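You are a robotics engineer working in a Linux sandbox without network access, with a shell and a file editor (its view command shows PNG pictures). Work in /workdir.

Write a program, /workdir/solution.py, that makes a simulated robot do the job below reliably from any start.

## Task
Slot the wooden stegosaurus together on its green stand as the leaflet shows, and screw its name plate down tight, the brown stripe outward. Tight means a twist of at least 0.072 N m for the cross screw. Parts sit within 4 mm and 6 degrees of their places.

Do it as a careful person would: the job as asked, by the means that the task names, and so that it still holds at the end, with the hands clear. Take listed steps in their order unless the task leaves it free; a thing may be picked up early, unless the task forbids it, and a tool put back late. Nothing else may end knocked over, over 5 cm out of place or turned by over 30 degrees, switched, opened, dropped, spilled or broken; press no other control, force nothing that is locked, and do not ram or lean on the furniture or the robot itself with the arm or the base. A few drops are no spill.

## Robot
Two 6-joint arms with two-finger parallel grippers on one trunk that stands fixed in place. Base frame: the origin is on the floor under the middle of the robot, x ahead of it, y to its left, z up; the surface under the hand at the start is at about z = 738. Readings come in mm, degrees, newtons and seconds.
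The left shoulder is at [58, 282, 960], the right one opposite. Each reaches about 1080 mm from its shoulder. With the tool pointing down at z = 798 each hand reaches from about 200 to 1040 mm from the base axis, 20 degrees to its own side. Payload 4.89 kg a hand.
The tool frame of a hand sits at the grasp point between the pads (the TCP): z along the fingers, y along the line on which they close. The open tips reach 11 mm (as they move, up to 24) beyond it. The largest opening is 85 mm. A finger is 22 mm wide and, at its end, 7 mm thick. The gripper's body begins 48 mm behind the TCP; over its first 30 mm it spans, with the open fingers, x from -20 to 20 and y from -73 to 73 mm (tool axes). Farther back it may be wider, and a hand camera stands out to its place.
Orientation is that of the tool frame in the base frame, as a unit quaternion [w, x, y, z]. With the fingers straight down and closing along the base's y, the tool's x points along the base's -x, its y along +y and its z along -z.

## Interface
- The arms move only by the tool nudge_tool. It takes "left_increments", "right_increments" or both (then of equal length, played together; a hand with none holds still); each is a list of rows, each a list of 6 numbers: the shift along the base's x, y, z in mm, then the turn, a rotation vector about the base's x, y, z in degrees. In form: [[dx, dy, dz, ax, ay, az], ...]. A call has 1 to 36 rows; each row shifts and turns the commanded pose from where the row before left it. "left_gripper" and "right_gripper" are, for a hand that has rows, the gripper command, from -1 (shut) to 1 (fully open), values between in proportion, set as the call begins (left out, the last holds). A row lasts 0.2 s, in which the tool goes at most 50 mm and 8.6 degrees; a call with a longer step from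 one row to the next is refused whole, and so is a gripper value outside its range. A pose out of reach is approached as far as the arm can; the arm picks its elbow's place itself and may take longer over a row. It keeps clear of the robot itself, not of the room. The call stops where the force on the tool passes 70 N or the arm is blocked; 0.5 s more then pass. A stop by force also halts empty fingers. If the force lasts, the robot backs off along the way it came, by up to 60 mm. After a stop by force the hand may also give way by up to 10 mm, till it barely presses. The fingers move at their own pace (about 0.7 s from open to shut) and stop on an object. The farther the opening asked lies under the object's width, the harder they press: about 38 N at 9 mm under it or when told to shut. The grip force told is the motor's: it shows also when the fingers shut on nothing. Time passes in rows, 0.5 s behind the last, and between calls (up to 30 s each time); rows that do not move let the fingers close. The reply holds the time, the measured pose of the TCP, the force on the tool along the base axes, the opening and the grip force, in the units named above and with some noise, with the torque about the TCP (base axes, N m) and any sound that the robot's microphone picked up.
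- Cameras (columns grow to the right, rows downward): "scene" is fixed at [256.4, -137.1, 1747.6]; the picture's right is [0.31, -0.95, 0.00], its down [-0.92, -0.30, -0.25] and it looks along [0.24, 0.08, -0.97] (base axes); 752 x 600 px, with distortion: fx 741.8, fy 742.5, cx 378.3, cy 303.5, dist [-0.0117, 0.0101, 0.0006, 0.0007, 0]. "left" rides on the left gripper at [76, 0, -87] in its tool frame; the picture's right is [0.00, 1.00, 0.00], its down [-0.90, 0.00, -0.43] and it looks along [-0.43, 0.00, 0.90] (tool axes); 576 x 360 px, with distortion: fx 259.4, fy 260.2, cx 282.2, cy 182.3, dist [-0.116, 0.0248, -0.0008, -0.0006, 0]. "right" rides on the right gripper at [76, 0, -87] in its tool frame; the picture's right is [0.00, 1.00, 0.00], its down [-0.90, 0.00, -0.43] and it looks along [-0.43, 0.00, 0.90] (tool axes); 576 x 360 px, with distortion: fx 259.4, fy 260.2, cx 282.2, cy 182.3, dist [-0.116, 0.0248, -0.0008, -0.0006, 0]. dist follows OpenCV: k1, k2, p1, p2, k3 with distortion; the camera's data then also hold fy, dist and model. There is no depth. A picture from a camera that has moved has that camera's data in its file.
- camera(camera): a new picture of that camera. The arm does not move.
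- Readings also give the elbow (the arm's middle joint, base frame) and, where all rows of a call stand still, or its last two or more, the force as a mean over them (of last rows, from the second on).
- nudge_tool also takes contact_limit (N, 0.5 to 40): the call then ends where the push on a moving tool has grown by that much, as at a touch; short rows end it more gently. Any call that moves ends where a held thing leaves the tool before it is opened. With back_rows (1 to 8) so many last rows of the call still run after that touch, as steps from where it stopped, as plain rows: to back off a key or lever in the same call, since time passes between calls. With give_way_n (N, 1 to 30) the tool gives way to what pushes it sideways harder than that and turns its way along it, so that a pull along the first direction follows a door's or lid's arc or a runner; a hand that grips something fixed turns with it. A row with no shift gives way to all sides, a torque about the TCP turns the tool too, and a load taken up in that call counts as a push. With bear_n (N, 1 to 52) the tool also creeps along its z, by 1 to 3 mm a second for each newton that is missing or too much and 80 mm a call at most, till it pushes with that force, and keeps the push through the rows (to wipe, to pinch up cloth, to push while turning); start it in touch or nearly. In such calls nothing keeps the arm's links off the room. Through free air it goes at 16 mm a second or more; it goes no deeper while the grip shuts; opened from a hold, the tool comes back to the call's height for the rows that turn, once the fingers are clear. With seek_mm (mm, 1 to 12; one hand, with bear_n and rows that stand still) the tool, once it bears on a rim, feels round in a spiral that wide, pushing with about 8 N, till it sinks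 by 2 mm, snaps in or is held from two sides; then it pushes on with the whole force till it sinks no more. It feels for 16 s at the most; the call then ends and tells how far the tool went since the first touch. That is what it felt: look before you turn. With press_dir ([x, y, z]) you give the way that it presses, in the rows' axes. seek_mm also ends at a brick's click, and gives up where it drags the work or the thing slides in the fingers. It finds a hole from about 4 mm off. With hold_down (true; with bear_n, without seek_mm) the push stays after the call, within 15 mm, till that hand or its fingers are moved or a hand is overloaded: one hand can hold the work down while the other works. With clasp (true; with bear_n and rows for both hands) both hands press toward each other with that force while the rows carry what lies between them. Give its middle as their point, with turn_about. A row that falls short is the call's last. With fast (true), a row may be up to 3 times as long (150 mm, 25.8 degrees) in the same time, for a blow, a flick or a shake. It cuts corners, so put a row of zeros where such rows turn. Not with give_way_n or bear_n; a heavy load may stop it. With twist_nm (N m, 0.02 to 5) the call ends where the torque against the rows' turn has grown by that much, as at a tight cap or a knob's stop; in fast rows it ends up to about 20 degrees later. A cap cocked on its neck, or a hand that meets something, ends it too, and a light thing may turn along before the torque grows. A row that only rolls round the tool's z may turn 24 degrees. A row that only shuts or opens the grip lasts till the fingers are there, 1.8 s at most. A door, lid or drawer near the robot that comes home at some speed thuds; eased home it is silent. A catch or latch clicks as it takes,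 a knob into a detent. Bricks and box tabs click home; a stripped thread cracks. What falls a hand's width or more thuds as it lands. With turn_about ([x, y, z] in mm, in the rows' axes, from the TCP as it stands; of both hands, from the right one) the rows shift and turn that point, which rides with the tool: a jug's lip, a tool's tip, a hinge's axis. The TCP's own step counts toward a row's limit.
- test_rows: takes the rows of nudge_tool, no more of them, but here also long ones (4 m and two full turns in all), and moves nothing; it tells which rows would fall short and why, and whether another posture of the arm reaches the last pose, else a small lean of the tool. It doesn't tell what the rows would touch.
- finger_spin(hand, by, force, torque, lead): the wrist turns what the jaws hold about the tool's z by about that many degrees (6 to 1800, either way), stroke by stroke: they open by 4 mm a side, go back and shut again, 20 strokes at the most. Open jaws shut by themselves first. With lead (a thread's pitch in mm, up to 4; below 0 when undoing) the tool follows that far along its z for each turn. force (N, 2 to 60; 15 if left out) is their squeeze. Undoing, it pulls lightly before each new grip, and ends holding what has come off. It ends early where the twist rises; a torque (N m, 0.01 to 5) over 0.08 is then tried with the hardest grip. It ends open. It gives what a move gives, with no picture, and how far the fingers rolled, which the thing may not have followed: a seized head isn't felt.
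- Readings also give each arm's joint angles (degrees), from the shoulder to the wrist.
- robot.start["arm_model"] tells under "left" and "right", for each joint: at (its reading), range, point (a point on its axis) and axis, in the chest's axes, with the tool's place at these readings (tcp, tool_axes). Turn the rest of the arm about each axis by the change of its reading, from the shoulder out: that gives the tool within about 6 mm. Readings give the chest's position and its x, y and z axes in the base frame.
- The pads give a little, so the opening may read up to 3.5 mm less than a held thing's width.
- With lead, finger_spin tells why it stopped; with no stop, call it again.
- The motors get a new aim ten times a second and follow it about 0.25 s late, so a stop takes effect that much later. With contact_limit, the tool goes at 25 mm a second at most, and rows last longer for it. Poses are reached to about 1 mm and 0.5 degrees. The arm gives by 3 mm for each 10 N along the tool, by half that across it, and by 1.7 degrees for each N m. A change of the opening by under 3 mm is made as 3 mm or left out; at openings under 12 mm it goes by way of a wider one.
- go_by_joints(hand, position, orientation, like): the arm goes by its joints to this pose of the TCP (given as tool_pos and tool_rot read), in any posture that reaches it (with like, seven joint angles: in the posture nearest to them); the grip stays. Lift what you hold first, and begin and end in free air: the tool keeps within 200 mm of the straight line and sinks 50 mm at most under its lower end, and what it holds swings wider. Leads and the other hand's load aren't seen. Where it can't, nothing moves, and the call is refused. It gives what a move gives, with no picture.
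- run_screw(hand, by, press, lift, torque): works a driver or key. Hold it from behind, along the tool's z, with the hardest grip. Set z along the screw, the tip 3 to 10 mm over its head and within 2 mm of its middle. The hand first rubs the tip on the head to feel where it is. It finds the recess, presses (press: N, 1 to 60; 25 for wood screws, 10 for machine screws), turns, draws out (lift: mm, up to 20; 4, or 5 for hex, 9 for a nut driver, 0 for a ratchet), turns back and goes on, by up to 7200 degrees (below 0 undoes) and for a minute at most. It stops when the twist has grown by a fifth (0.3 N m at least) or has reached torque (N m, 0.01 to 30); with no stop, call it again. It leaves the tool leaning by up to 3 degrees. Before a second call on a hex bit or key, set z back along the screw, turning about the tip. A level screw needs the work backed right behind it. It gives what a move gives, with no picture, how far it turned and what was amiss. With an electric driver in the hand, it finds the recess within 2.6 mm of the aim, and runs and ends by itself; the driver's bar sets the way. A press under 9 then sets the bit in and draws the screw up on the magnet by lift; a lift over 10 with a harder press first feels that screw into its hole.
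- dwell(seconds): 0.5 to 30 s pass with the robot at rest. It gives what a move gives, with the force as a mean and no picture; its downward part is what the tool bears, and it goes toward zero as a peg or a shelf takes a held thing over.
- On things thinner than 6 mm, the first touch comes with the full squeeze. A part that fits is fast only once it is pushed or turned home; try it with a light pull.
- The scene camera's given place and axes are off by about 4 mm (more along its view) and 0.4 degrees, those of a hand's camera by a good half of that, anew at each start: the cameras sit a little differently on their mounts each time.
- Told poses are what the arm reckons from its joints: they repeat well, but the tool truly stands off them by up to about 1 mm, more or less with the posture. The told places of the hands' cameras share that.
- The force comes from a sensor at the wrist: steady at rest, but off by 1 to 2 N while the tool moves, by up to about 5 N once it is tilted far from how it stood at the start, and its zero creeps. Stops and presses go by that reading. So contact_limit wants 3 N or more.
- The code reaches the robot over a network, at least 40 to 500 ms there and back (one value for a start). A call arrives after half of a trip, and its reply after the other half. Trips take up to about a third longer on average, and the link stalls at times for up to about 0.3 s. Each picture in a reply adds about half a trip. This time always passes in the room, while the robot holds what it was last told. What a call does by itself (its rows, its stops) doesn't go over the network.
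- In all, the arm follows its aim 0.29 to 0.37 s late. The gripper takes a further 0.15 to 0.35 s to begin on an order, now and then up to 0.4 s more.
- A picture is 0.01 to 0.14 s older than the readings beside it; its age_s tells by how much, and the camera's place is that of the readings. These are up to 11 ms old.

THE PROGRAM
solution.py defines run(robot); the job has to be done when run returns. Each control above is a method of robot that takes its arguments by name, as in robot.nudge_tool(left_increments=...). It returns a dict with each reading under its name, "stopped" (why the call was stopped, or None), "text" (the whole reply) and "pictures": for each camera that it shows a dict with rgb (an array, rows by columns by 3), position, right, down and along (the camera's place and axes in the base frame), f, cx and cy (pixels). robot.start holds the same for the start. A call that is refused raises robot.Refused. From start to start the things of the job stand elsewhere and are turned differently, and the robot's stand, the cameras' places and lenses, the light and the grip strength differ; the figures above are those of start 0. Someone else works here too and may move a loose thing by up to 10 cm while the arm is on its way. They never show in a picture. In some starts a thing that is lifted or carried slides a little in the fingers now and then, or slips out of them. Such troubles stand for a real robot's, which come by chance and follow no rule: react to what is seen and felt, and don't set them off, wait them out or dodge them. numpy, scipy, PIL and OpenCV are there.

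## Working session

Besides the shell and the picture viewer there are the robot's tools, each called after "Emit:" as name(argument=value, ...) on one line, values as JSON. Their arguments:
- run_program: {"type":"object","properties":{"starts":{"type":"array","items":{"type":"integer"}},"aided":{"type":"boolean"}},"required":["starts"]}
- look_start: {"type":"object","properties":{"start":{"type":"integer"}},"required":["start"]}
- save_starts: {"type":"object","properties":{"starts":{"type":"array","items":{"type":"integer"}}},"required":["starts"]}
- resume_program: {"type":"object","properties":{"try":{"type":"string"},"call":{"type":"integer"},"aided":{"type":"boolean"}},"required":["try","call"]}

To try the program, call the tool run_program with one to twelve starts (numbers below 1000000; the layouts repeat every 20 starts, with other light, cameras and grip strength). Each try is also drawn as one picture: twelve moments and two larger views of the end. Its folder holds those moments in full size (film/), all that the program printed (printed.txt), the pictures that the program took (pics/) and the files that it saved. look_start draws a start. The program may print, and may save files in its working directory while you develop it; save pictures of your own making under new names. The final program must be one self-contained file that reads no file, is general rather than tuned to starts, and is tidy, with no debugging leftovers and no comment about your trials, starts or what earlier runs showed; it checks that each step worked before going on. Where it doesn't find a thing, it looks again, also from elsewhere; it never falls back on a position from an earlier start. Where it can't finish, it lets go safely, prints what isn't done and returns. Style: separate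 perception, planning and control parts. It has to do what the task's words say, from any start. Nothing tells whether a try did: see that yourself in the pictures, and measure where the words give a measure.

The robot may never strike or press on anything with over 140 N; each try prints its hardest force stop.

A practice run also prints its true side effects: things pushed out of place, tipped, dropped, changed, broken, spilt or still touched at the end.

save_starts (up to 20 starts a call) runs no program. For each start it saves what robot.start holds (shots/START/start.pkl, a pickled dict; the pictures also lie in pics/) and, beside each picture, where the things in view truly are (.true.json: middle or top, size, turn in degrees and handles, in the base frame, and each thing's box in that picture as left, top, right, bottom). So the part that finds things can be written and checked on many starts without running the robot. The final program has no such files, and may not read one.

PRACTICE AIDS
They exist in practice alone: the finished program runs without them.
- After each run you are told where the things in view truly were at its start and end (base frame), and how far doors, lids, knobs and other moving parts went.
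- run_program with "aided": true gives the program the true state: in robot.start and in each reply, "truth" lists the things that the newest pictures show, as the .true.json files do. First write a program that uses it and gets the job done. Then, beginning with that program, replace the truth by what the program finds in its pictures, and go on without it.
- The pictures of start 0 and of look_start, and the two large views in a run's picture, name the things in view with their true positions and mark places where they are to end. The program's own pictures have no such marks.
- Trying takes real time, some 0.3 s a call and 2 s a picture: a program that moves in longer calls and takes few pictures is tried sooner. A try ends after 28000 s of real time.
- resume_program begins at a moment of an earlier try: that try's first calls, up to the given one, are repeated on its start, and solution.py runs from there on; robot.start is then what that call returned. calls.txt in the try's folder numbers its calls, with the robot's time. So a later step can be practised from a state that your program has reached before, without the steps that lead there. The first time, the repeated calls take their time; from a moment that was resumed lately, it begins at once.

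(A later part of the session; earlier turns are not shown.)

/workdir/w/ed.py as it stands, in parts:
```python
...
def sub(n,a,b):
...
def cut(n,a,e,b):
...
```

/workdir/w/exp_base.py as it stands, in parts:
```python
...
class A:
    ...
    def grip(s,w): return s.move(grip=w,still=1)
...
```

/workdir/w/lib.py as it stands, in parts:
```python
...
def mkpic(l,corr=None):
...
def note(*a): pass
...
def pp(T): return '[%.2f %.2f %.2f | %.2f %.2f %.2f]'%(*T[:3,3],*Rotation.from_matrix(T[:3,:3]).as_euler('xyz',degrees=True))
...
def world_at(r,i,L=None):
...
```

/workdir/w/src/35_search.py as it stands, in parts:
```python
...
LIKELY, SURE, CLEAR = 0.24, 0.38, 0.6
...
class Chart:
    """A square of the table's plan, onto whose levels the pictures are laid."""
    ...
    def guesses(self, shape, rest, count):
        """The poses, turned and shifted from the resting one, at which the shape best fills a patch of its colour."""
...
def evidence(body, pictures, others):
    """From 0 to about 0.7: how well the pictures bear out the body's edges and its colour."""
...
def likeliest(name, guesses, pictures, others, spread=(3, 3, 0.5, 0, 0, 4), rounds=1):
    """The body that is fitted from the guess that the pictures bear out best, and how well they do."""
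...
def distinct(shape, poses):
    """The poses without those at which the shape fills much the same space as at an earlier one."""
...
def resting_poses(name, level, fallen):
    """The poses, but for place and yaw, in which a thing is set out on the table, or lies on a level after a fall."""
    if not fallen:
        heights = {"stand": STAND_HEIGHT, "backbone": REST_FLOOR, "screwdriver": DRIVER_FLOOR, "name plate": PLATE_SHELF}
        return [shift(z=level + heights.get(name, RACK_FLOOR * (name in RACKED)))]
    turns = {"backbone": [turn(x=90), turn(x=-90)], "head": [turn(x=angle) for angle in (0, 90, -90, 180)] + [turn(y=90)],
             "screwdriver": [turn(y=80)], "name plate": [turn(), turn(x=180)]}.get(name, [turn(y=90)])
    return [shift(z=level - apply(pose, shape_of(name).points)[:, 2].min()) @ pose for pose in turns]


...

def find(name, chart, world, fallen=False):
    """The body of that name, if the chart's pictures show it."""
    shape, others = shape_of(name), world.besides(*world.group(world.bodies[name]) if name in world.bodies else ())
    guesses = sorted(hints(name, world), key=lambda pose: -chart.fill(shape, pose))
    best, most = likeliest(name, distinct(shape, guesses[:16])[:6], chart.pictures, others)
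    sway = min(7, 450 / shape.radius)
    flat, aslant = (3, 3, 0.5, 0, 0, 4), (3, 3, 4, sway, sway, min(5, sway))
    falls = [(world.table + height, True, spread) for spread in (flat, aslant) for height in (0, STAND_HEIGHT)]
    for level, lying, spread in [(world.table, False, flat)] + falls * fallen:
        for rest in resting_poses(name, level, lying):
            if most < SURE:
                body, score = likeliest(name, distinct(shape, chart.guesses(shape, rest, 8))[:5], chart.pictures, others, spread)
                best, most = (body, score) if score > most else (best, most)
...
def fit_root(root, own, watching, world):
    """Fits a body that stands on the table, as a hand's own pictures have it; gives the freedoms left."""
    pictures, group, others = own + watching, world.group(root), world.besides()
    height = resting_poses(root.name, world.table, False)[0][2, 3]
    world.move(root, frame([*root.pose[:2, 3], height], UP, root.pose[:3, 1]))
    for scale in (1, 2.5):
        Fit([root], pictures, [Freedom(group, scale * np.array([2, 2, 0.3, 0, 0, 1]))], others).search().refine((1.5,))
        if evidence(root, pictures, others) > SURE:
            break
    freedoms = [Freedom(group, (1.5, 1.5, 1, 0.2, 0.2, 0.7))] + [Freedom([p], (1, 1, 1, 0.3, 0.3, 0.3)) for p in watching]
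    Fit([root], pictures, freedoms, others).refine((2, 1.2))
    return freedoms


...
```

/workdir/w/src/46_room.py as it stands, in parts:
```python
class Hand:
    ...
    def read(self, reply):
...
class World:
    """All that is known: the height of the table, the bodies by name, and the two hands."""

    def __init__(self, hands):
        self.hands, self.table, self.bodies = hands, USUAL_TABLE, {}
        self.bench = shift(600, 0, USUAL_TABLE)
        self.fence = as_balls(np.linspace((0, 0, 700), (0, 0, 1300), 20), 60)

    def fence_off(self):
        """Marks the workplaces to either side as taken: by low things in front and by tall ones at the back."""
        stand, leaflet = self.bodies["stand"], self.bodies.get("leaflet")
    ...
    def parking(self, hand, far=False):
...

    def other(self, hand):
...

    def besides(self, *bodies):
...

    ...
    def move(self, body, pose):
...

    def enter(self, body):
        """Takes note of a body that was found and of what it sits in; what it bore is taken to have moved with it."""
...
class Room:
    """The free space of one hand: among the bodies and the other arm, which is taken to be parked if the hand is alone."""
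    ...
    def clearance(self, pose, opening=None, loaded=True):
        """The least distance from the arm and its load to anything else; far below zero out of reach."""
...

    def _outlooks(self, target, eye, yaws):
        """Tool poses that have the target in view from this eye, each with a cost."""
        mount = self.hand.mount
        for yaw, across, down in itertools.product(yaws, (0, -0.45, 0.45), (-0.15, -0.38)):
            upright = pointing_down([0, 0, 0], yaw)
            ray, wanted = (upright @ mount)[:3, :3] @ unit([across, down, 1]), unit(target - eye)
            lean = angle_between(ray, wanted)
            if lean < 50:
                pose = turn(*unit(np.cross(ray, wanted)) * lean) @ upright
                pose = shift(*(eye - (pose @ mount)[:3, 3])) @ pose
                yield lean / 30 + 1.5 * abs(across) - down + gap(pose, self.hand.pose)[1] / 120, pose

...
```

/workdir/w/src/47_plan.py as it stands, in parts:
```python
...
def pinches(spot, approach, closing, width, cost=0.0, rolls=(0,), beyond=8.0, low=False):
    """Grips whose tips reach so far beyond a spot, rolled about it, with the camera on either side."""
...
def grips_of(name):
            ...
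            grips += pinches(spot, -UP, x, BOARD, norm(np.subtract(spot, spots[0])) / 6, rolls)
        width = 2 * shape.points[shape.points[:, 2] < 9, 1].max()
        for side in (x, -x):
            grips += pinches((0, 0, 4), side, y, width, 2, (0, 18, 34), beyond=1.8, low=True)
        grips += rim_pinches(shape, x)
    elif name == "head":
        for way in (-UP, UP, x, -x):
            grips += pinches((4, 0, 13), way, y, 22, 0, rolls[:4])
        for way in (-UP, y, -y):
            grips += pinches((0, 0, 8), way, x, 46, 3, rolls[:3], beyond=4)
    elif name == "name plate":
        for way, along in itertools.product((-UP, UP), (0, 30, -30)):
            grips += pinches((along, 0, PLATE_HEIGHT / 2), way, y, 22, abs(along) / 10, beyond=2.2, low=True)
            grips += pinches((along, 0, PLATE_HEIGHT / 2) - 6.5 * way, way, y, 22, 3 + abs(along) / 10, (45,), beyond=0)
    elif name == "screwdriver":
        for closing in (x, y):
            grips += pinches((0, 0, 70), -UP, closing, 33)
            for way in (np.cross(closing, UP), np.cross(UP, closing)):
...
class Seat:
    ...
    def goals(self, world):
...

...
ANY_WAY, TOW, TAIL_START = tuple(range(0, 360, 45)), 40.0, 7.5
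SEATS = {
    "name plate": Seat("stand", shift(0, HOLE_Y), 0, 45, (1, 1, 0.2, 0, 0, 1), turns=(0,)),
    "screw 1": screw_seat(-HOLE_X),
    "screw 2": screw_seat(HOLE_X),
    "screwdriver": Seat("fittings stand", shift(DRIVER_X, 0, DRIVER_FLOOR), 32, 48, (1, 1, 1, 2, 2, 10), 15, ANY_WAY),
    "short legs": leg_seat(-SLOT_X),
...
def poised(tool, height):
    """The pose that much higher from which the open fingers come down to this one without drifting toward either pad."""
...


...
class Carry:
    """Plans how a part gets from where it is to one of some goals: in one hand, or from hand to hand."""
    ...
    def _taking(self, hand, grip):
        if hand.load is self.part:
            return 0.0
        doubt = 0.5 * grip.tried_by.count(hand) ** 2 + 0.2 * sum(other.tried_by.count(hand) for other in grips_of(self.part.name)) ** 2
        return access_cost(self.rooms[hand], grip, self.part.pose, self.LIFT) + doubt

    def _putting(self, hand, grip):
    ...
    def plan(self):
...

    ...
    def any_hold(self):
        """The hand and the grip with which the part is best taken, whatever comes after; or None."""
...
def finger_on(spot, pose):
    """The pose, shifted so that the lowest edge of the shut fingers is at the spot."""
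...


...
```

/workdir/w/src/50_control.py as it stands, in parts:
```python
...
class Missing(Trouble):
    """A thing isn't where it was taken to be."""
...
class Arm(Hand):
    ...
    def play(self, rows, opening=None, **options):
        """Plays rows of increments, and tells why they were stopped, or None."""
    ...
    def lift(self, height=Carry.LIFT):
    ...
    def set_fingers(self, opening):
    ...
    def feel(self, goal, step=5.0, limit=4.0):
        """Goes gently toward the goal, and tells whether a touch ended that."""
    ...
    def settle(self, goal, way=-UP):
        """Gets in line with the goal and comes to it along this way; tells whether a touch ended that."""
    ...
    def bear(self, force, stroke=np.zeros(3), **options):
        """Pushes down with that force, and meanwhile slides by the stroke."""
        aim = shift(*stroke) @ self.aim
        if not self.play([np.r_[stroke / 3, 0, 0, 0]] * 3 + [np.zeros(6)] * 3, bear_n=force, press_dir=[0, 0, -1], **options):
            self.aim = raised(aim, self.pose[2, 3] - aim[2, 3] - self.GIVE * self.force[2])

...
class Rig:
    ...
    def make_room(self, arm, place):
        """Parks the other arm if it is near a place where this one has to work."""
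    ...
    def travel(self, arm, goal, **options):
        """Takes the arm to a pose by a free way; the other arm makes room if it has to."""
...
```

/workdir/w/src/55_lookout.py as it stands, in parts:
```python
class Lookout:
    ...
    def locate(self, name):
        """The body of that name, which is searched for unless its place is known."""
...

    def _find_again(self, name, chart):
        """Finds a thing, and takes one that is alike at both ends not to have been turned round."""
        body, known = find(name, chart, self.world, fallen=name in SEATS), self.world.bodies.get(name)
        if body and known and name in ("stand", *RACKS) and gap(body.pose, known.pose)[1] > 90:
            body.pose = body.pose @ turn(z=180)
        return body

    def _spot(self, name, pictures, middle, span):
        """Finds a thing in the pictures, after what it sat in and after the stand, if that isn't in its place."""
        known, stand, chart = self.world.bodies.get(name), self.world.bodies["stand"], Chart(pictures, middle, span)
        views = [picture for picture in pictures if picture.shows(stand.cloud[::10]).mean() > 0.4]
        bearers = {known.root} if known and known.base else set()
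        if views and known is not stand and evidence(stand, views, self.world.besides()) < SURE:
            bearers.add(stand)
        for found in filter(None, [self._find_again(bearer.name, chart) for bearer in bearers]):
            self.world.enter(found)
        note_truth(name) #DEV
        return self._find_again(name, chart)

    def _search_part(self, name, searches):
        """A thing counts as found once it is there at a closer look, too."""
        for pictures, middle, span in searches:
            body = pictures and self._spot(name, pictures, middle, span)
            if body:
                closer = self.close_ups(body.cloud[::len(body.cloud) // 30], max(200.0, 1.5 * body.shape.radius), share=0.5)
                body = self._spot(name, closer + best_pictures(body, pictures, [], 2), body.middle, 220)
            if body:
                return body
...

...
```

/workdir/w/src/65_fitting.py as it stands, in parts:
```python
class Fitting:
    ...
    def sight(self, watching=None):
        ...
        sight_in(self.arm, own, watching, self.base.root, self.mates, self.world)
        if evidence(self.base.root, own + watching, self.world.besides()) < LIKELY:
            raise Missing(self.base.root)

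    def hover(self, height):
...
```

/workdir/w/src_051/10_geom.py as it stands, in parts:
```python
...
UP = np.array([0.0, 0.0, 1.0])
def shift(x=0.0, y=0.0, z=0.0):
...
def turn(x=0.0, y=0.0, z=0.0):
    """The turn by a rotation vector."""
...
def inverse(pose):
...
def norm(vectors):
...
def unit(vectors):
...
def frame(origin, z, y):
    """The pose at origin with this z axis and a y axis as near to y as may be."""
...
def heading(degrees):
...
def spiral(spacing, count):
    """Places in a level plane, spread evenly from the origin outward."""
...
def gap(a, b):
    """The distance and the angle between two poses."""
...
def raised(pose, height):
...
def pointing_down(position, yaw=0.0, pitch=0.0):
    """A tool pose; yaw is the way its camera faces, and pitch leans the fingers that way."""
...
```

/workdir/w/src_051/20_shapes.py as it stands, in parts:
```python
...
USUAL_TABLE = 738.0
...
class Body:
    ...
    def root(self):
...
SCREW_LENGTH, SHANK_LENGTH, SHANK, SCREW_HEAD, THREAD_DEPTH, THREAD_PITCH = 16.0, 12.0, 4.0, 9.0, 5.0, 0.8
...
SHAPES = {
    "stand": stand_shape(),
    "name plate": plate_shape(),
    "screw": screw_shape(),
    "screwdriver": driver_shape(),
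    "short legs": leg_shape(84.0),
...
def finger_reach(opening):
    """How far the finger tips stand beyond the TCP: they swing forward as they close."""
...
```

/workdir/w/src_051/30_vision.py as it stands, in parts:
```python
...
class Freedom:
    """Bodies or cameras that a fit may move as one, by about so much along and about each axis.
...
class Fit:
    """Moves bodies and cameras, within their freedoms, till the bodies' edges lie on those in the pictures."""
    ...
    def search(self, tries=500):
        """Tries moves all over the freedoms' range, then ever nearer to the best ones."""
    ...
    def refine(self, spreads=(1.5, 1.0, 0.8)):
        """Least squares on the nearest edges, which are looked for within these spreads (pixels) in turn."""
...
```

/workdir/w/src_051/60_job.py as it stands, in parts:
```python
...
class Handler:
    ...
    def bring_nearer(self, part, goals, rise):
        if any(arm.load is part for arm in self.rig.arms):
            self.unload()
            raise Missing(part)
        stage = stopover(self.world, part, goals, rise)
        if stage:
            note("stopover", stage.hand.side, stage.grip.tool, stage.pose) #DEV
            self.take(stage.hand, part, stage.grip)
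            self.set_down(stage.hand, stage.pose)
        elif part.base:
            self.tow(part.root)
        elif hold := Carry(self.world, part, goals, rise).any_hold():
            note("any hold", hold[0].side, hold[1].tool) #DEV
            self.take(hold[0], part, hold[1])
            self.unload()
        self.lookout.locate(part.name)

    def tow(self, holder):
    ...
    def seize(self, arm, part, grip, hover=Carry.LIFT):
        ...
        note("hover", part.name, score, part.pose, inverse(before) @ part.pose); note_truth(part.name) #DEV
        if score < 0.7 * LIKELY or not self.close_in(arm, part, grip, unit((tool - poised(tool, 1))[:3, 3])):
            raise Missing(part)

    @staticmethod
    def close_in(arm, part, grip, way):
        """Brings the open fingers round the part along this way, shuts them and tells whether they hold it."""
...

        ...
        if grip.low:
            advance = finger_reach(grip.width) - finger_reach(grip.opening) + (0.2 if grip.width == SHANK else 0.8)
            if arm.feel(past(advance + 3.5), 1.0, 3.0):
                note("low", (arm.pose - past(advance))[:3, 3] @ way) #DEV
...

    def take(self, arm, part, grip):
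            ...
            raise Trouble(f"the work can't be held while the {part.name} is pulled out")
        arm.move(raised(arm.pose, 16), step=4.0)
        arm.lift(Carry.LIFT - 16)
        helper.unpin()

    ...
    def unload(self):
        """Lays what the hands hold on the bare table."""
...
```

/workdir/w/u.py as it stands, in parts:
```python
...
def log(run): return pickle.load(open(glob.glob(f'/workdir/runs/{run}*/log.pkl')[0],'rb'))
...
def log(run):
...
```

```bash
cd /workdir/w && python - <<'E'
from ed import *
# wide search for the root
cut('35','''    world.move(root, frame([*root.pose[:2, 3], height], UP, root.pose[:3, 1]))''','''    freedoms = [Freedom(group, (1.5''','''    start, trials = frame([*root.pose[:2, 3], height], UP, root.pose[:3, 1]), []
    for scale, aside in [(1, (0, 0)), *[(2.5, aside) for aside in spiral(7, 40)]]:
        world.move(root, start @ shift(*aside))
        Fit([root], pictures, [Freedom(group, scale * np.array([2, 2, 0.3, 0, 0, 1]))], others).search().refine((1.5,))
        trials.append((evidence(root, pictures, others) - 0.03 * bool(trials), root.pose))
        if trials[-1][0] > (SURE + CLEAR) / 2:
            break
    world.move(root, max(trials, key=lambda trial: trial[0])[1])
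''')
sub('65','''        if evidence(self.base.root, own + watching, self.world.besides()) < LIKELY:
            raise Missing(self.base.root)
''','''        for body, least in [(self.base.root, LIKELY), *[(mate, LIKELY / 2) for mate in self.mates]]:
            if evidence(body, own + watching, self.world.besides()) < least:
                raise Missing(body)
''')
# hint from the first look
sub('35','def find(name, chart, world, fallen=False):','def find(name, chart, world, fallen=False, glimpses=()):')
sub('35','likeliest(name, distinct(shape, guesses[:16])[:6], chart','likeliest(name, [*glimpses, *distinct(shape, guesses[:16])[:6]], chart')
sub('55','def _find_again(self, name, chart):','def _find_again(self, name, chart, glimpses=()):')
sub('55','find(name, chart, self.world, fallen=name in SEATS)','find(name, chart, self.world, name in SEATS, glimpses)')
sub('55','def _spot(self, name, pictures, middle, span):','def _spot(self, name, pictures, middle, span, glimpses=()):')
sub('55','        return self._find_again(name, chart)\n','        return self._find_again(name, chart, glimpses)\n')
sub('55','body.middle, 220)\n            if body:','body.middle, 220, [body.pose])\n            if body:')
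# head
sub('35','[turn(x=angle) for angle in (0, 90, -90, 180)] + [turn(y=90)]','[turn(), turn(x=90), turn(x=-90), turn(y=90), turn(y=203)]')
sub('47','''        for way in (-UP, y, -y):
''','''        grips += pinches((17, 0, 7), -x, y, 22, 3, rolls[2:4], beyond=5) + pinches((-6, 0, 11), -UP, y, 22, 3, rolls[:3], beyond=6)
        for way in (-UP, y, -y):
''')
# tilted low grips
sub('60','''            advance = finger_reach(grip.width) - finger_reach(grip.opening) + (0.2 if grip.width == SHANK else 0.8)
''','''            climb = (grip.opening - grip.width) / 2 * abs(arm.pose[2, 1])
            advance = max(0.0, finger_reach(grip.width) - finger_reach(grip.opening) - climb) + (0.2 if grip.width == SHANK else 0.8)
''')
# memory of misses
sub('46','''    """All that is known: the height of the table, the bodies by name, and the two hands."""
''','''    """All that is known: the height of the table, the bodies by name, the two hands, and where these missed a fallen part."""
''')
sub('46','self.hands, self.table, self.bodies = hands, USUAL_TABLE, {}','self.hands, self.table, self.bodies, self.misses = hands, USUAL_TABLE, {}, []')
sub('47','''            return 0.0
        doubt =''','''            return 0.0
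        if sum(part is self.part and gap(tool, part.pose @ grip.tool)[0] < 16 for part, tool in self.world.misses) > 1:
            return np.inf
        doubt =''')
sub('60','''        if score < 0.7 * LIKELY or not self.close_in(arm, part, grip, unit((tool - poised(tool, 1))[:3, 3])):
            raise Missing(part)
''','''        if score < 0.7 * LIKELY:
            raise Missing(part)
        if not self.close_in(arm, part, grip, unit((tool - poised(tool, 1))[:3, 3])):
            if not part.base and part.shape is not SHAPES["screw"]:
                self.world.misses.append((part, tool))
            raise Missing(part)
''')
# way up
sub('60','''        arm.move(raised(arm.pose, 16), step=4.0)
        arm.lift(Carry.LIFT - 16)
''','''        if not base and (way := Room(self.world, arm).way_from_under()):
            note("from under", way[0][:3, 3] - arm.pose[:3, 3]) #DEV
            arm.move(*way, step=6.0)
        else:
            arm.move(raised(arm.pose, 16), step=4.0)
            arm.lift(Carry.LIFT - 16)
''')
sub('46','''    def _outlooks(self''','''    def way_from_under(self):
        """For a load that would catch on something if it were lifted, the corners of a better way: aside and then up; else none."""
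        def rubbing(way):
            poses = [pose for ends in zip([start, *way], way) for pose in self.hand.chain.way(*ends, 6, 12)]
            return sum(max(0.0, 5 - self.clearance(pose)) for pose in poses) + 0.03 * gap(start, way[0])[0]

        start = self.hand.pose
        straight = rubbing([raised(start, 6), raised(start, 130)])
        if straight < 8:
            return []
        asides = [shift(*distance * heading(yaw)) @ start for distance in (15, 35, 65, 100) for yaw in range(0, 360, 20)]
        best = min(([raised(aside, rise), raised(aside, 130)] for aside in asides for rise in (6, 25)), key=rubbing)
        return best if rubbing(best) < straight - 3 else []

    def _outlooks(self''')
# drag
s=open('src/47_plan.py').read()
s+='''

def dragging(world, part):
    """For a fallen part that no grip fits: a hand, where its shut fingers press on it, and the stroke that draws it out; or None."""
    def crowding(stroke):
        gaps = np.array([cdist(cloud[::4] + share * stroke + 3 * UP, others).min() for share in np.linspace(0.2, 1, 8)])
        return np.maximum(5 - gaps, 0).sum() - np.minimum(cdist((cloud[::4] + stroke)[:, :2], others[:, :2]).min(1), 50).mean() / 3

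    cloud, others = part.cloud, np.vstack([body.cloud for body in world.besides(part)])
    tops = cloud[[point[2] > cloud[norm((cloud - point)[:, :2]) < 14, 2].max() - 4 for point in cloud]]
    spots = tops[np.unique(np.round(tops / 12), axis=0, return_index=True)[1]]
    rooms = {hand: Room(world, hand, without=[part], alone=True) for hand in world.hands}
    tilts = [turn()] + [turn(*lean * heading(swing)) for lean in (22, 42) for swing in range(0, 360, 60)]
    for stroke in sorted((TOW * heading(yaw) for yaw in range(0, 360, 20)), key=crowding)[:4]:
        for tilt, spot, yaw, hand in itertools.product(tilts, spots[np.argsort(-spots @ stroke)[:8]], ANY_WAY, world.hands):
            pose = finger_on(spot, tilt @ pointing_down(spot, yaw))
            if all(rooms[hand].clearance(shift(*share * stroke) @ pose @ shift(z=-back), 0) > 1.5
                   for share, back in itertools.product((0, 0.5, 1), (2, 20, Carry.LIFT))):
                return hand, pose, stroke
    return None
'''
open('src/47_plan.py','w').write(s)
sub('60','''            self.unload()
        self.lookout.locate(part.name)
''','''            self.unload()
        elif drag := dragging(self.world, part):
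            note("drag", drag[0].side, drag[1], drag[2]) #DEV
            self.drag(part, *drag)
        self.lookout.locate(part.name)

    def drag(self, part, arm, pose, stroke):
        arm.set_fingers(0)
        self.rig.make_room(arm, part.middle)
        self.rig.travel(arm, pose @ shift(z=-Carry.LIFT))
        part.lost = True
        if not arm.settle(pose @ shift(z=-8), pose[:3, 2]) and arm.feel(pose @ shift(z=12), 1.0, 3.0):
            arm.bear(5.0, stroke)
        arm.move(arm.pose @ shift(z=-Carry.LIFT), step=10.0)
''')
sub('50','''        aim = shift(*stroke) @ self.aim
        if not self.play([np.r_[stroke / 3, 0, 0, 0]] * 3 +''','''        aim, count = shift(*stroke) @ self.aim, max(3, int(norm(stroke) / 1.5))
        if not self.play([np.r_[stroke / count, 0, 0, 0]] * count +''')
E
cat > t63.py <<'E'
from lib import *
import time
def show(r,i,n):
    L=log(r); w=world_at(r,i,L); P=[mkpic(L[k]) for k in (i-2,i-1,i)]
    b=find(n,Chart(P,w.bodies[n].middle,260),w,True); p=w.enter(b); s=SEATS[n]; t=time.time()
    c=Carry(w,p,s.goals(w),s.rise); pl=c.plan(); o='%s %s %s plan %s'%(r[9:],n,pp(p.pose),pl and len(pl))
    h=(pl[0].hand,pl[0].grip) if pl else c.any_hold()
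    if h:
        a,g=h; a.pose=p.pose@g.tool; a.load=p; a.hold=inverse(g.tool); a.opening=round(g.width); w.other(a).pose=w.parking(w.other(a)); t=time.time()
        way=Room(w,a).way_from_under(); o+=' way %s %.0fs'%(way and (way[0]-a.pose)[:3,3],time.time()-t); a.load=None
    if not pl:
        t=time.time(); d=dragging(w,p); o+=' hold %s drag %s %.0fs'%(bool(h),d and (d[0].side,pp(d[1]),d[2]),time.time()-t)
    print(o,flush=True)
show('052_start63',375,'head'); show('052_start64',154,'blue rib'); show('052_start65',50,'tall legs'); show('052_start67',166,'blue rib')
show('052_start74',154,'yellow rib'); show('052_start74',113,'red rib'); show('051_start62',23,'name plate'); show('052_start63',143,'red rib')
E
python t63.py
```

```text
63 head [633.98 151.22 756.79 | 178.26 -22.51 27.89] plan 2 way [] 0s
64 blue rib [589.19 -29.81 748.82 | 1.56 90.00 0.00] plan None way [-65.   0.  25.] 25s hold True drag ('left', '[584.16 -13.54 777.12 | -155.76 35.41 -172.16]', array([ 6.95, 39.39,  0.  ])) 38s/workdir/w/t63.py:14: UserWarning: Gimbal lock detected. Setting third angle to zero since it is not possible to uniquely determine all angles.
  show('052_start63',375,'head'); show('052_start64',154,'blue rib'); show('052_start65',50,'tall legs'); show('052_start67',166,'blue rib')
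Traceback (most recent call last):
  File "/workdir/w/t63.py", line 14, in <module>
    show('052_start63',375,'head'); show('052_start64',154,'blue rib'); show('052_start65',50,'tall legs'); show('052_start67',166,'blue rib')
                                                                        ~~~~^^^^^^^^^^^^^^^^^^^^^^^^^^^^^^
  File "/workdir/w/t63.py", line 5, in show
    b=find(n,Chart(P,w.bodies[n].middle,260),w,True); p=w.enter(b); s=SEATS[n]; t=time.time()
                                                        ~~~~~~~^^^
  File "/workdir/w/src/46_room.py", line 94, in enter
    known = self.bodies.setdefault(body.name, body)
                                   ^^^^^^^^^
AttributeError: 'NoneType' object has no attribute 'name'
```

```bash
cd /workdir/w && ls && wc -l src/*.py && cat t63.py && cat build.sh && ls /workdir
```

```text
a.png
a.txt
all.txt
b.png
b.txt
base.py
build.sh
c14.pkl
c6.pkl
dev.py
e1.py
e2.py
ed.py
exp_base.py
fin.py
holes.pkl
lib.py
m14.pkl
mk.sh
o.sh
o1.txt
o2.txt
opt.py
r0.txt
r1.txt
r41_0.pkl
r41_1.pkl
sc0.png
sc1.png
sc2.png
sc3.png
sc4.png
screws.pkl
src
src_032
src_035
src_038
src_040
src_044
src_045
src_047
src_048
src_050
src_051
t1.py
t10.py
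t11.py
t12.py
t13.py
t14.py
t15.py
t16.py
t17.py
t18.py
t19.py
t2.py
t20.py
t21.py
t22.py
t23.py
t24.py
t3.py
t30.py
t31.py
t32.py
t33.py
t34.py
t35.py
t36.py
t37.py
t38.py
t39.py
t4.py
t40.py
t41.py
t42.py
t43.py
t44.py
t45.py
t46.py
t47.py
t48.py
t49.py
t5.out
t5.py
t50.py
t51.py
t52.py
t53.py
t54.py
t55.py
t56.py
t57.py
t58.py
t59.py
t6.py
t60.py
t61.py
t62.py
t63.py
t7.py
t8.py
t8a.txt
t8b.txt
t9.py
tr.py
u.py
v.py
x1.py
x2.py
x3.py
x_arm.py
x_build.py
x_drop.py
x_drop2.py
x_grip.py
x_ins.py
x_probe.py
x_screws.py
x_survey.py
z.py
    17 src/00_head.py
   100 src/10_geom.py
   376 src/20_shapes.py
   274 src/30_vision.py
   571 src/35_search.py
    65 src/45_chain.py
   232 src/46_room.py
   423 src/47_plan.py
   243 src/50_control.py
   200 src/55_lookout.py
   197 src/60_job.py
   497 src/65_fitting.py
   133 src/70_run.py
  3328 total
from lib import *
import time
def show(r,i,n):
    L=log(r); w=world_at(r,i,L); P=[mkpic(L[k]) for k in (i-2,i-1,i)]
    b=find(n,Chart(P,w.bodies[n].middle,260),w,True); p=w.enter(b); s=SEATS[n]; t=time.time()
    c=Carry(w,p,s.goals(w),s.rise); pl=c.plan(); o='%s %s %s plan %s'%(r[9:],n,pp(p.pose),pl and len(pl))
    h=(pl[0].hand,pl[0].grip) if pl else c.any_hold()
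    if h:
        a,g=h; a.pose=p.pose@g.tool; a.load=p; a.hold=inverse(g.tool); a.opening=round(g.width); w.other(a).pose=w.parking(w.other(a)); t=time.time()
        way=Room(w,a).way_from_under(); o+=' way %s %.0fs'%(way and (way[0]-a.pose)[:3,3],time.time()-t); a.load=None
    if not pl:
        t=time.time(); d=dragging(w,p); o+=' hold %s drag %s %.0fs'%(bool(h),d and (d[0].side,pp(d[1]),d[2]),time.time()-t)
    print(o,flush=True)
show('052_start63',375,'head'); show('052_start64',154,'blue rib'); show('052_start65',50,'tall legs'); show('052_start67',166,'blue rib')
show('052_start74',154,'yellow rib'); show('052_start74',113,'red rib'); show('051_start62',23,'name plate'); show('052_start63',143,'red rib')
#!/bin/bash
# build.sh final | build.sh dev [extra.py]   (lines ending in "#DEV" exist only in dev builds)
cd /workdir/w
if [ "$1" = final ]; then cat src/*.py | grep -v '#DEV$' > ../solution.py; else cat src/*.py $2 dev.py > ../solution.py; fi
python -c "import ast;ast.parse(open('/workdir/solution.py').read())"; wc -l ../solution.py
pics
runs
shots
solution.py
start0
w
```

```bash
cd /workdir/w && cp -r src src_053 && export OMP_NUM_THREADS=1 OPENBLAS_NUM_THREADS=1 && head -14 t63.py > t64.py && cp t64.py t65.py && echo "show('052_start67',166,'blue rib'); show('052_start74',154,'yellow rib')" >> t64.py && echo "show('052_start74',113,'red rib'); show('051_start62',23,'name plate'); show('052_start63',143,'red rib')" >> t65.py && (timeout 550 python t64.py > o1.txt 2>&1 & timeout 550 python t65.py > o2.txt 2>&1; wait); tail -5 o1.txt o2.txt
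```

```text
tail: option used in invalid context -- 5
```

```bash
cd /workdir/w && cat src/60_job.py src/70_run.py
```

```text
# ======================================================================================
# Control: handling the parts
# ======================================================================================

class Handler:
    """Takes things, passes them from hand to hand and sets them down."""

    def __init__(self, rig, lookout):
        self.rig, self.world, self.lookout = rig, rig.world, lookout
        self.towed, self.fumbled = set(), set()

    def fetch(self, part, goals, rise):
        """Gets the part into a hand that can take it to one of the goals, and gives that last stage."""
        plan = Carry(self.world, part, goals, rise).plan()
        if not plan:
            self.bring_nearer(part, goals, rise)
            plan = Carry(self.world, part, goals, rise).plan()
        if not plan:
            raise Trouble(f"no hand can take the {part.name} there")
        note("plan", part.name, *[x for s in plan for x in (s.hand.side, s.grip.tool, s.grip.cost)]) #DEV
        self.take(plan[0].hand, part, plan[0].grip)
        if len(plan) > 1:
            self.hand_over(*plan)
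        return plan[-1]

    def bring_nearer(self, part, goals, rise):
        if any(arm.load is part for arm in self.rig.arms):
            self.unload()
            raise Missing(part)
        stage = stopover(self.world, part, goals, rise)
        if stage:
            note("stopover", stage.hand.side, stage.grip.tool, stage.pose) #DEV
            self.take(stage.hand, part, stage.grip)
            self.set_down(stage.hand, stage.pose)
        elif part.base:
            self.tow(part.root)
        elif hold := Carry(self.world, part, goals, rise).any_hold():
            note("any hold", hold[0].side, hold[1].tool) #DEV
            self.take(hold[0], part, hold[1])
            self.unload()
        elif drag := dragging(self.world, part):
            note("drag", drag[0].side, drag[1], drag[2]) #DEV
            self.drag(part, *drag)
        self.lookout.locate(part.name)

    def drag(self, part, arm, pose, stroke):
        arm.set_fingers(0)
        self.rig.make_room(arm, part.middle)
        self.rig.travel(arm, pose @ shift(z=-Carry.LIFT))
        part.lost = True
        if not arm.settle(pose @ shift(z=-8), pose[:3, 2]) and arm.feel(pose @ shift(z=12), 1.0, 3.0):
            arm.bear(5.0, stroke)
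        arm.move(arm.pose @ shift(z=-Carry.LIFT), step=10.0)

    def tow(self, holder):
        stage = holder.name == "backbone rest" and holder not in self.towed and towing(self.world, self.lookout.locate(holder.name))
        if stage:
            self.seize(stage.hand, holder, stage.grip, 10)
            self.towed.add(holder)
            stage.hand.load = None
            start = stage.hand.pose
            stage.hand.feel(shift(*stage.pose[:3, 3] - holder.pose[:3, 3]) @ start, 3.0, 8.0)
            self.world.move(holder, stage.hand.pose @ inverse(start) @ holder.pose)
            stage.hand.let_go()
            stage.hand.move(raised(stage.hand.pose @ shift(z=-15), 15))

    def seize(self, arm, part, grip, hover=Carry.LIFT):
        _TAG[0] = "take " + part.name #DEV
        self.rig.make_room(arm, part.middle)
        arm.set_fingers(grip.opening)
        tool = part.pose @ grip.tool
        self.rig.travel(arm, poised(tool, hover))
        before = part.pose #DEV
        score = refit(part, [self.rig.picture(arm)], self.world)
        note("hover", part.name, score, part.pose, inverse(before) @ part.pose); note_truth(part.name) #DEV
        if score < 0.7 * LIKELY:
            raise Missing(part)
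        if not self.close_in(arm, part, grip, unit((tool - poised(tool, 1))[:3, 3])):
            if not part.base and part.shape is not SHAPES["screw"]:
                self.world.misses.append((part, tool))
            raise Missing(part)

    @staticmethod
    def close_in(arm, part, grip, way):
        """Brings the open fingers round the part along this way, shuts them and tells whether they hold it."""
        def past(distance):
            return shift(*distance * way) @ part.pose @ grip.tool

        if arm.settle(past(-2.5 * grip.low), way):
            return False
        if grip.low:
            climb = (grip.opening - grip.width) / 2 * abs(arm.pose[2, 1])
            advance = max(0.0, finger_reach(grip.width) - finger_reach(grip.opening) - climb) + (0.2 if grip.width == SHANK else 0.8)
            if arm.feel(past(advance + 3.5), 1.0, 3.0):
                note("low", (arm.pose - past(advance))[:3, 3] @ way) #DEV
                part.pose = shift(*way * ((arm.pose - past(advance))[:3, 3] @ way)) @ part.pose
            arm.follow([past(0)])
        return arm.grasp(part, grip)

    def take(self, arm, part, grip):
        """Grips a part and lifts it, unless it is caught in crossed notches, where it is better worked in than pulled out."""
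        if arm.load is part:
            return
        grip.tried_by.append(arm)
        base, helper, seat = part.base, self.world.other(arm), SEATS[part.name]
        fast = part.root.name == "stand" and seat.bite >= SOCKET_DEPTH
        self.seize(arm, part, grip)
        if fast and seat.depth > seat.bite and seat.has_caught(self.world, part):
            return
        if fast and not self.rig.steady(helper, part):
            part.base = base
            arm.let_go()
            raise Trouble(f"the work can't be held while the {part.name} is pulled out")
        if not base and (way := Room(self.world, arm).way_from_under()):
            note("from under", way[0][:3, 3] - arm.pose[:3, 3]) #DEV
            arm.move(*way, step=6.0)
        else:
            arm.move(raised(arm.pose, 16), step=4.0)
            arm.lift(Carry.LIFT - 16)
        helper.unpin()

    def hand_over(self, first, second):
        """Passes a part on. After every second miss, it is laid down to be taken anew."""
        giver, taker, part = first.hand, second.hand, first.hand.load
        _TAG[0] = "pass " + part.name #DEV
        self.rig.travel(giver, first.pose @ inverse(giver.hold))
        taker.set_fingers(second.grip.opening)
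        self.rig.travel(taker, part.pose @ second.grip.tool @ shift(z=-Carry.STAND_OFF))
        sight_offer(giver, self.rig.picture(giver), self.rig.picture(taker), self.world)
        if not self.close_in(taker, part, second.grip, taker.pose[:3, 2]):
            taker.set_fingers(second.grip.opening)
            taker.move(taker.pose @ shift(z=-Carry.STAND_OFF), step=10.0)
            self.fumbled ^= {part}
            if part not in self.fumbled:
                self.unload()
            raise Trouble(f"the {part.name} didn't pass to the {taker.side} hand")
        giver.let_go()
        giver.move(giver.pose @ shift(z=-Carry.STAND_OFF), step=10.0)
        self.rig.park(giver)

    def set_down(self, arm, pose):
        """Lowers the load till it touches the table at about this pose."""
        tool = pose @ inverse(arm.hold)
        self.rig.travel(arm, raised(tool, Carry.LIFT))
        if not arm.feel(raised(tool, 4)):
            arm.feel(raised(tool, -15), 1.0, 3.0)
        arm.load.lost = True
        arm.let_go()
        arm.lift()

    def unload(self):
        """Lays what the hands hold on the bare table."""
        for arm in self.rig.arms:
            for spot in free_spots(self.world, arm.load, 25) if arm.load else ():
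                part, room = arm.load, Room(self.world, arm, alone=True)
                poses = [pointing_down(spot, yaw) @ arm.hold for yaw in range(-150, 151, 30)]
                poses = [raised(pose, spot[2] - apply(pose, part.shape.cloud)[:, 2].min()) for pose in poses]
                free = [pose for pose in poses if room.clearance(raised(pose, 10) @ inverse(arm.hold)) > 7]
                if free:
                    self.set_down(arm, free[0])
                    break

    def straighten(self, part):
        """Takes a part that sits askew by its top and sets it right, and what bears it too; tells whether a hand got at it."""
        base, goal = part.base, rightful_pose(self.world, part.name)
        plan = Carry(self.world, part, [goal], Carry.LIFT).direct()
        for stage in plan or ():
            self.seize(stage.hand, part, stage.grip)
            part.base = base
            tool = raised(rightful_pose(self.world, part.name), -0.5) @ inverse(stage.hand.hold)
            for corner in (raised(tool, max(0.0, (stage.hand.pose - tool)[2, 3] - 2)), tool):
                stage.hand.feel(corner, 0.5, 8.0)
            stage.hand.let_go()
            stage.hand.lift()
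        return bool(plan)

    def press_home(self, part):
        """Pushes on a part that stands too high in its seat."""
        _TAG[0] = "press " + part.name #DEV
        levers = part.name in OVERHANGING
        middle = part.root.pose[1, 3] * levers
        for arm in sorted(self.rig.free_arms(), key=lambda arm: -arm.outward * (part.pose[1, 3] - middle)):
            helper = self.world.other(arm)
            self.rig.make_room(arm, part.middle)
            if levers:
                self.rig.park(arm)
                arm.set_fingers(0)
                arm.bound = next((pose for _, pose in pressing_ways(Room(self.world, arm, alone=True), part)), None)
            force = 16.0 if not levers or self.rig.steady(helper, part) else 5.0
            arm.bound = None
            pressed = self.rig.bear_on(arm, part, force)
            arm.unpin()
            helper.unpin()
            if pressed:
                return


# ======================================================================================
# The job
# ======================================================================================

class Job:
    """Works through the leaflet's steps, and through each one again until it has worked."""

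    SCREWS = ("screw 1", "screw 2")
    RIBS = ("red rib", "orange rib", "yellow rib", "blue rib")
    WOODWORK = ("short legs", "tall legs", "backbone", *RIBS, "tail spikes", "head")
    ATTEMPTS = 10
    ATTEMPTS = 6 #DEV

    def __init__(self, robot):
        self.rig = Rig(robot)
        self.world, self.lookout = self.rig.world, Lookout(self.rig)
        self.handler = Handler(self.rig, self.lookout)
        self.steps = [("survey", "kit"), ("fit", "name plate"), *itertools.product(("find", "fit", "tighten"), self.SCREWS),
                      ("put back", "screwdriver"), ("reach", "backbone"), *itertools.product(("fit", "check"), self.WOODWORK),
                      *[("straighten", rib) for rib in self.RIBS]]
        self.actions = {"survey": lambda _: self.lookout.survey(), "find": self.lookout.locate, "fit": self.fit, "put back": self.fit,
                        "tighten": self.tighten, "reach": self.get_in_reach, "check": self.check, "straighten": self.straighten}
        self.inspected, self.jammed, self.driver_as_found = False, None, None

    def do(self):
        while self.steps and self.persist(*self.steps[0]):
            self.steps.pop(0)
        for action in (self.handler.unload, *[functools.partial(self.rig.park, arm) for arm in self.rig.arms * 2]):
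            with contextlib.suppress(Trouble):
                action()
        self.steps = self.steps[:1] #DEV
        print("Not done: " + ", ".join(map(" ".join, self.steps)) if self.steps else "All done.")

    def persist(self, verb, name):
        for _ in range(self.ATTEMPTS):
            try:
                note("STEP", verb, name) #DEV
                self.actions[verb](name)
                return True
            except Trouble as trouble:
                note("TROUBLE", trouble) #DEV
                reason = trouble
                self.rig.back_off()
        print(f"Couldn't {verb} the {name}: {reason}.")
        return False

    def fit(self, name):
        seat = SEATS[name]
        self.lookout.locate(self.lookout.locate(seat.base).root.name)
        for mate in seat.mates:
            self.fit(mate)
        part = self.lookout.locate(name)
        if part.base is not self.world.bodies[seat.base] or not self.is_in_line(part) or part is self.jammed:
            self.inspected, self.jammed = False, None
            if any(arm.load not in (None, part) for arm in self.rig.arms):
                self.handler.unload()
            stage = self.handler.fetch(part, self.goals_of(part), seat.rise)
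            FITTINGS.get(name, RibFitting)(self.rig, stage.hand, seat, stage.pose).do()
        if name in self.WOODWORK and seat.height(self.world, part) > 2:
            self.press_home(part)
        if not self.is_in_line(part):
            raise Trouble(f"the {name} doesn't sit right")

    def goals_of(self, part):
        """The poses that the part may end in; the screwdriver is to be turned as it was, if that can be done."""
        seat = SEATS[part.name]
        if part.name == "screwdriver":
            former = [seat.nearest(self.world, self.driver_as_found)]
            if Carry(self.world, part, former, seat.rise).direct():
                return former
        return seat.goals(self.world)

    def press_home(self, part):
        """A part that doesn't yield to a push is jammed. It is fitted anew or, if others rest on it, set right by way of them."""
        seat = SEATS[part.name]
        self.inspected = False
        self.handler.press_home(part)
        riders = [other for other in self.world.group(part.root)[1:] if part.name in SEATS[other.name].mates]
        self.lookout.inspect([*map(self.world.bodies.get, seat.mates), part, *riders])
        if part.lost or seat.height(self.world, part) > 3:
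            self.jammed = None if part.lost or riders else part
            for rider in [body for first in riders for body in self.world.group(first)]:
                if self.lookout.locate(rider.name).base and self.handler.straighten(rider):
                    break
            raise Trouble(f"the {part.name} isn't home")

    def is_in_line(self, part):
        seat = SEATS[part.name]
        if part.name != "name plate" or any(body.name in self.SCREWS for body in self.world.group(part.root)):
            return seat.has_entered(self.world, part)
        holes = np.array([(-HOLE_X, 0, 0), (HOLE_X, 0, 0)])
        return norm((apply(part.pose, holes) - apply(seat.nearest(self.world, part), holes))[:, :2]).max() < 2.2

    def tighten(self, name):
        self.lookout.locate("stand")
        screw, driver = self.world.bodies[name], self.lookout.locate("screwdriver")
        self.driver_as_found = self.driver_as_found or copy.copy(driver)
        if screw.lost or not screw.base or any(arm.load is driver and Tightening.has_slid(arm) for arm in self.rig.arms):
            self.fit("screwdriver")
            self.fit(name)
        seat = Tightening.seat_on(screw)
        stage = self.handler.fetch(driver, seat.goals(self.world), seat.rise)
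        Tightening(self.rig, stage.hand, screw, stage.pose).do()

    def get_in_reach(self, name):
        """Draws the holder of a part that is too far off nearer, while nothing on the stand is in the way of that."""
        seat, part = SEATS[name], self.lookout.locate(name)
        if not Carry(self.world, part, seat.goals(self.world), seat.rise).plan():
            self.handler.tow(part.root)

    def inspect(self):
        if not self.inspected:
            self.lookout.inspect([self.world.bodies[part] for part in self.WOODWORK if self.world.bodies[part].root.name == "stand"])
            self.inspected = True

    def check(self, name):
        self.inspect()
        self.fit(name)

    def straighten(self, name):
        self.check(name)
        rib = self.world.bodies[name]
        points = np.array([(0, 0, 0), rib.shape.middle])
        if norm(apply(rib.pose, points) - apply(rightful_pose(self.world, name), points)).max() > 2:
            self.inspected = False
            self.handler.straighten(rib)
            self.check(name)


def run(robot):
    Job(robot).do()
```

```bash
cd /workdir/w && cat o1.txt o2.txt | tail -20; diff -r src_048 src | grep -c '^[<>]'
```

```text
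                                                        ~~~~~~~^^^
  File "/workdir/w/src/46_room.py", line 94, in enter
    known = self.bodies.setdefault(body.name, body)
                                   ^^^^^^^^^
AttributeError: 'NoneType' object has no attribute 'name'
63 head [633.98 151.22 756.79 | 178.26 -22.51 27.89] plan 2 way [] 0s
/workdir/w/t65.py:14: UserWarning: Gimbal lock detected. Setting third angle to zero since it is not possible to uniquely determine all angles.
  show('052_start63',375,'head'); show('052_start64',154,'blue rib'); show('052_start65',50,'tall legs'); show('052_start67',166,'blue rib')
64 blue rib [589.19 -29.81 748.82 | 1.56 90.00 0.00] plan None way [-65.   0.  25.] 30s hold True drag ('left', '[584.16 -13.54 777.12 | -155.76 35.41 -172.16]', array([ 6.95, 39.39,  0.  ])) 40s
Traceback (most recent call last):
  File "/workdir/w/t65.py", line 14, in <module>
    show('052_start63',375,'head'); show('052_start64',154,'blue rib'); show('052_start65',50,'tall legs'); show('052_start67',166,'blue rib')
                                                                        ~~~~^^^^^^^^^^^^^^^^^^^^^^^^^^^^^^
  File "/workdir/w/t65.py", line 5, in show
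    b=find(n,Chart(P,w.bodies[n].middle,260),w,True); p=w.enter(b); s=SEATS[n]; t=time.time()
                                                        ~~~~~~~^^^
  File "/workdir/w/src/46_room.py", line 94, in enter
    known = self.bodies.setdefault(body.name, body)
                                   ^^^^^^^^^
AttributeError: 'NoneType' object has no attribute 'name'
460
```

```bash
cd /workdir/w && export OMP_NUM_THREADS=1 OPENBLAS_NUM_THREADS=1 && head -13 t63.py > t64.py && cp t64.py t65.py && echo "show('052_start67',166,'blue rib'); show('052_start74',154,'yellow rib')" >> t64.py && echo "show('052_start74',113,'red rib'); show('051_start62',23,'name plate'); show('052_start63',143,'red rib')" >> t65.py && (timeout 550 python t64.py > o1.txt 2>&1 & timeout 550 python t65.py > o2.txt 2>&1; wait); tail -n 5 o1.txt; tail -n 5 o2.txt; ./build.sh dev
```

```text
67 blue rib [520.07 -83.41 757.22 | 130.84 -68.05 93.36] plan None hold False drag ('left', '[507.42 -65.50 776.64 | 180.00 0.00 180.00]', array([-30.64,  25.71,   0.  ])) 0s
74 yellow rib [680.68 34.09 820.95 | 56.75 -23.00 -89.99] plan 1 way [-14.1    5.13  25.  ] 23s
74 red rib [489.60 63.68 747.43 | 105.71 -61.66 85.24] plan 2 way [] 0s
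62 name plate [393.85 -176.14 734.17 | 0.00 0.00 -89.80] plan None hold False drag ('left', '[394.02 -224.14 762.39 | 180.00 0.00 180.00]', array([  6.95, -39.39,   0.  ])) 0s
63 red rib [789.93 96.13 788.29 | 47.48 15.69 -63.85] plan 1 way [-11.49  -9.64   6.  ] 24s
3391 ../solution.py
```

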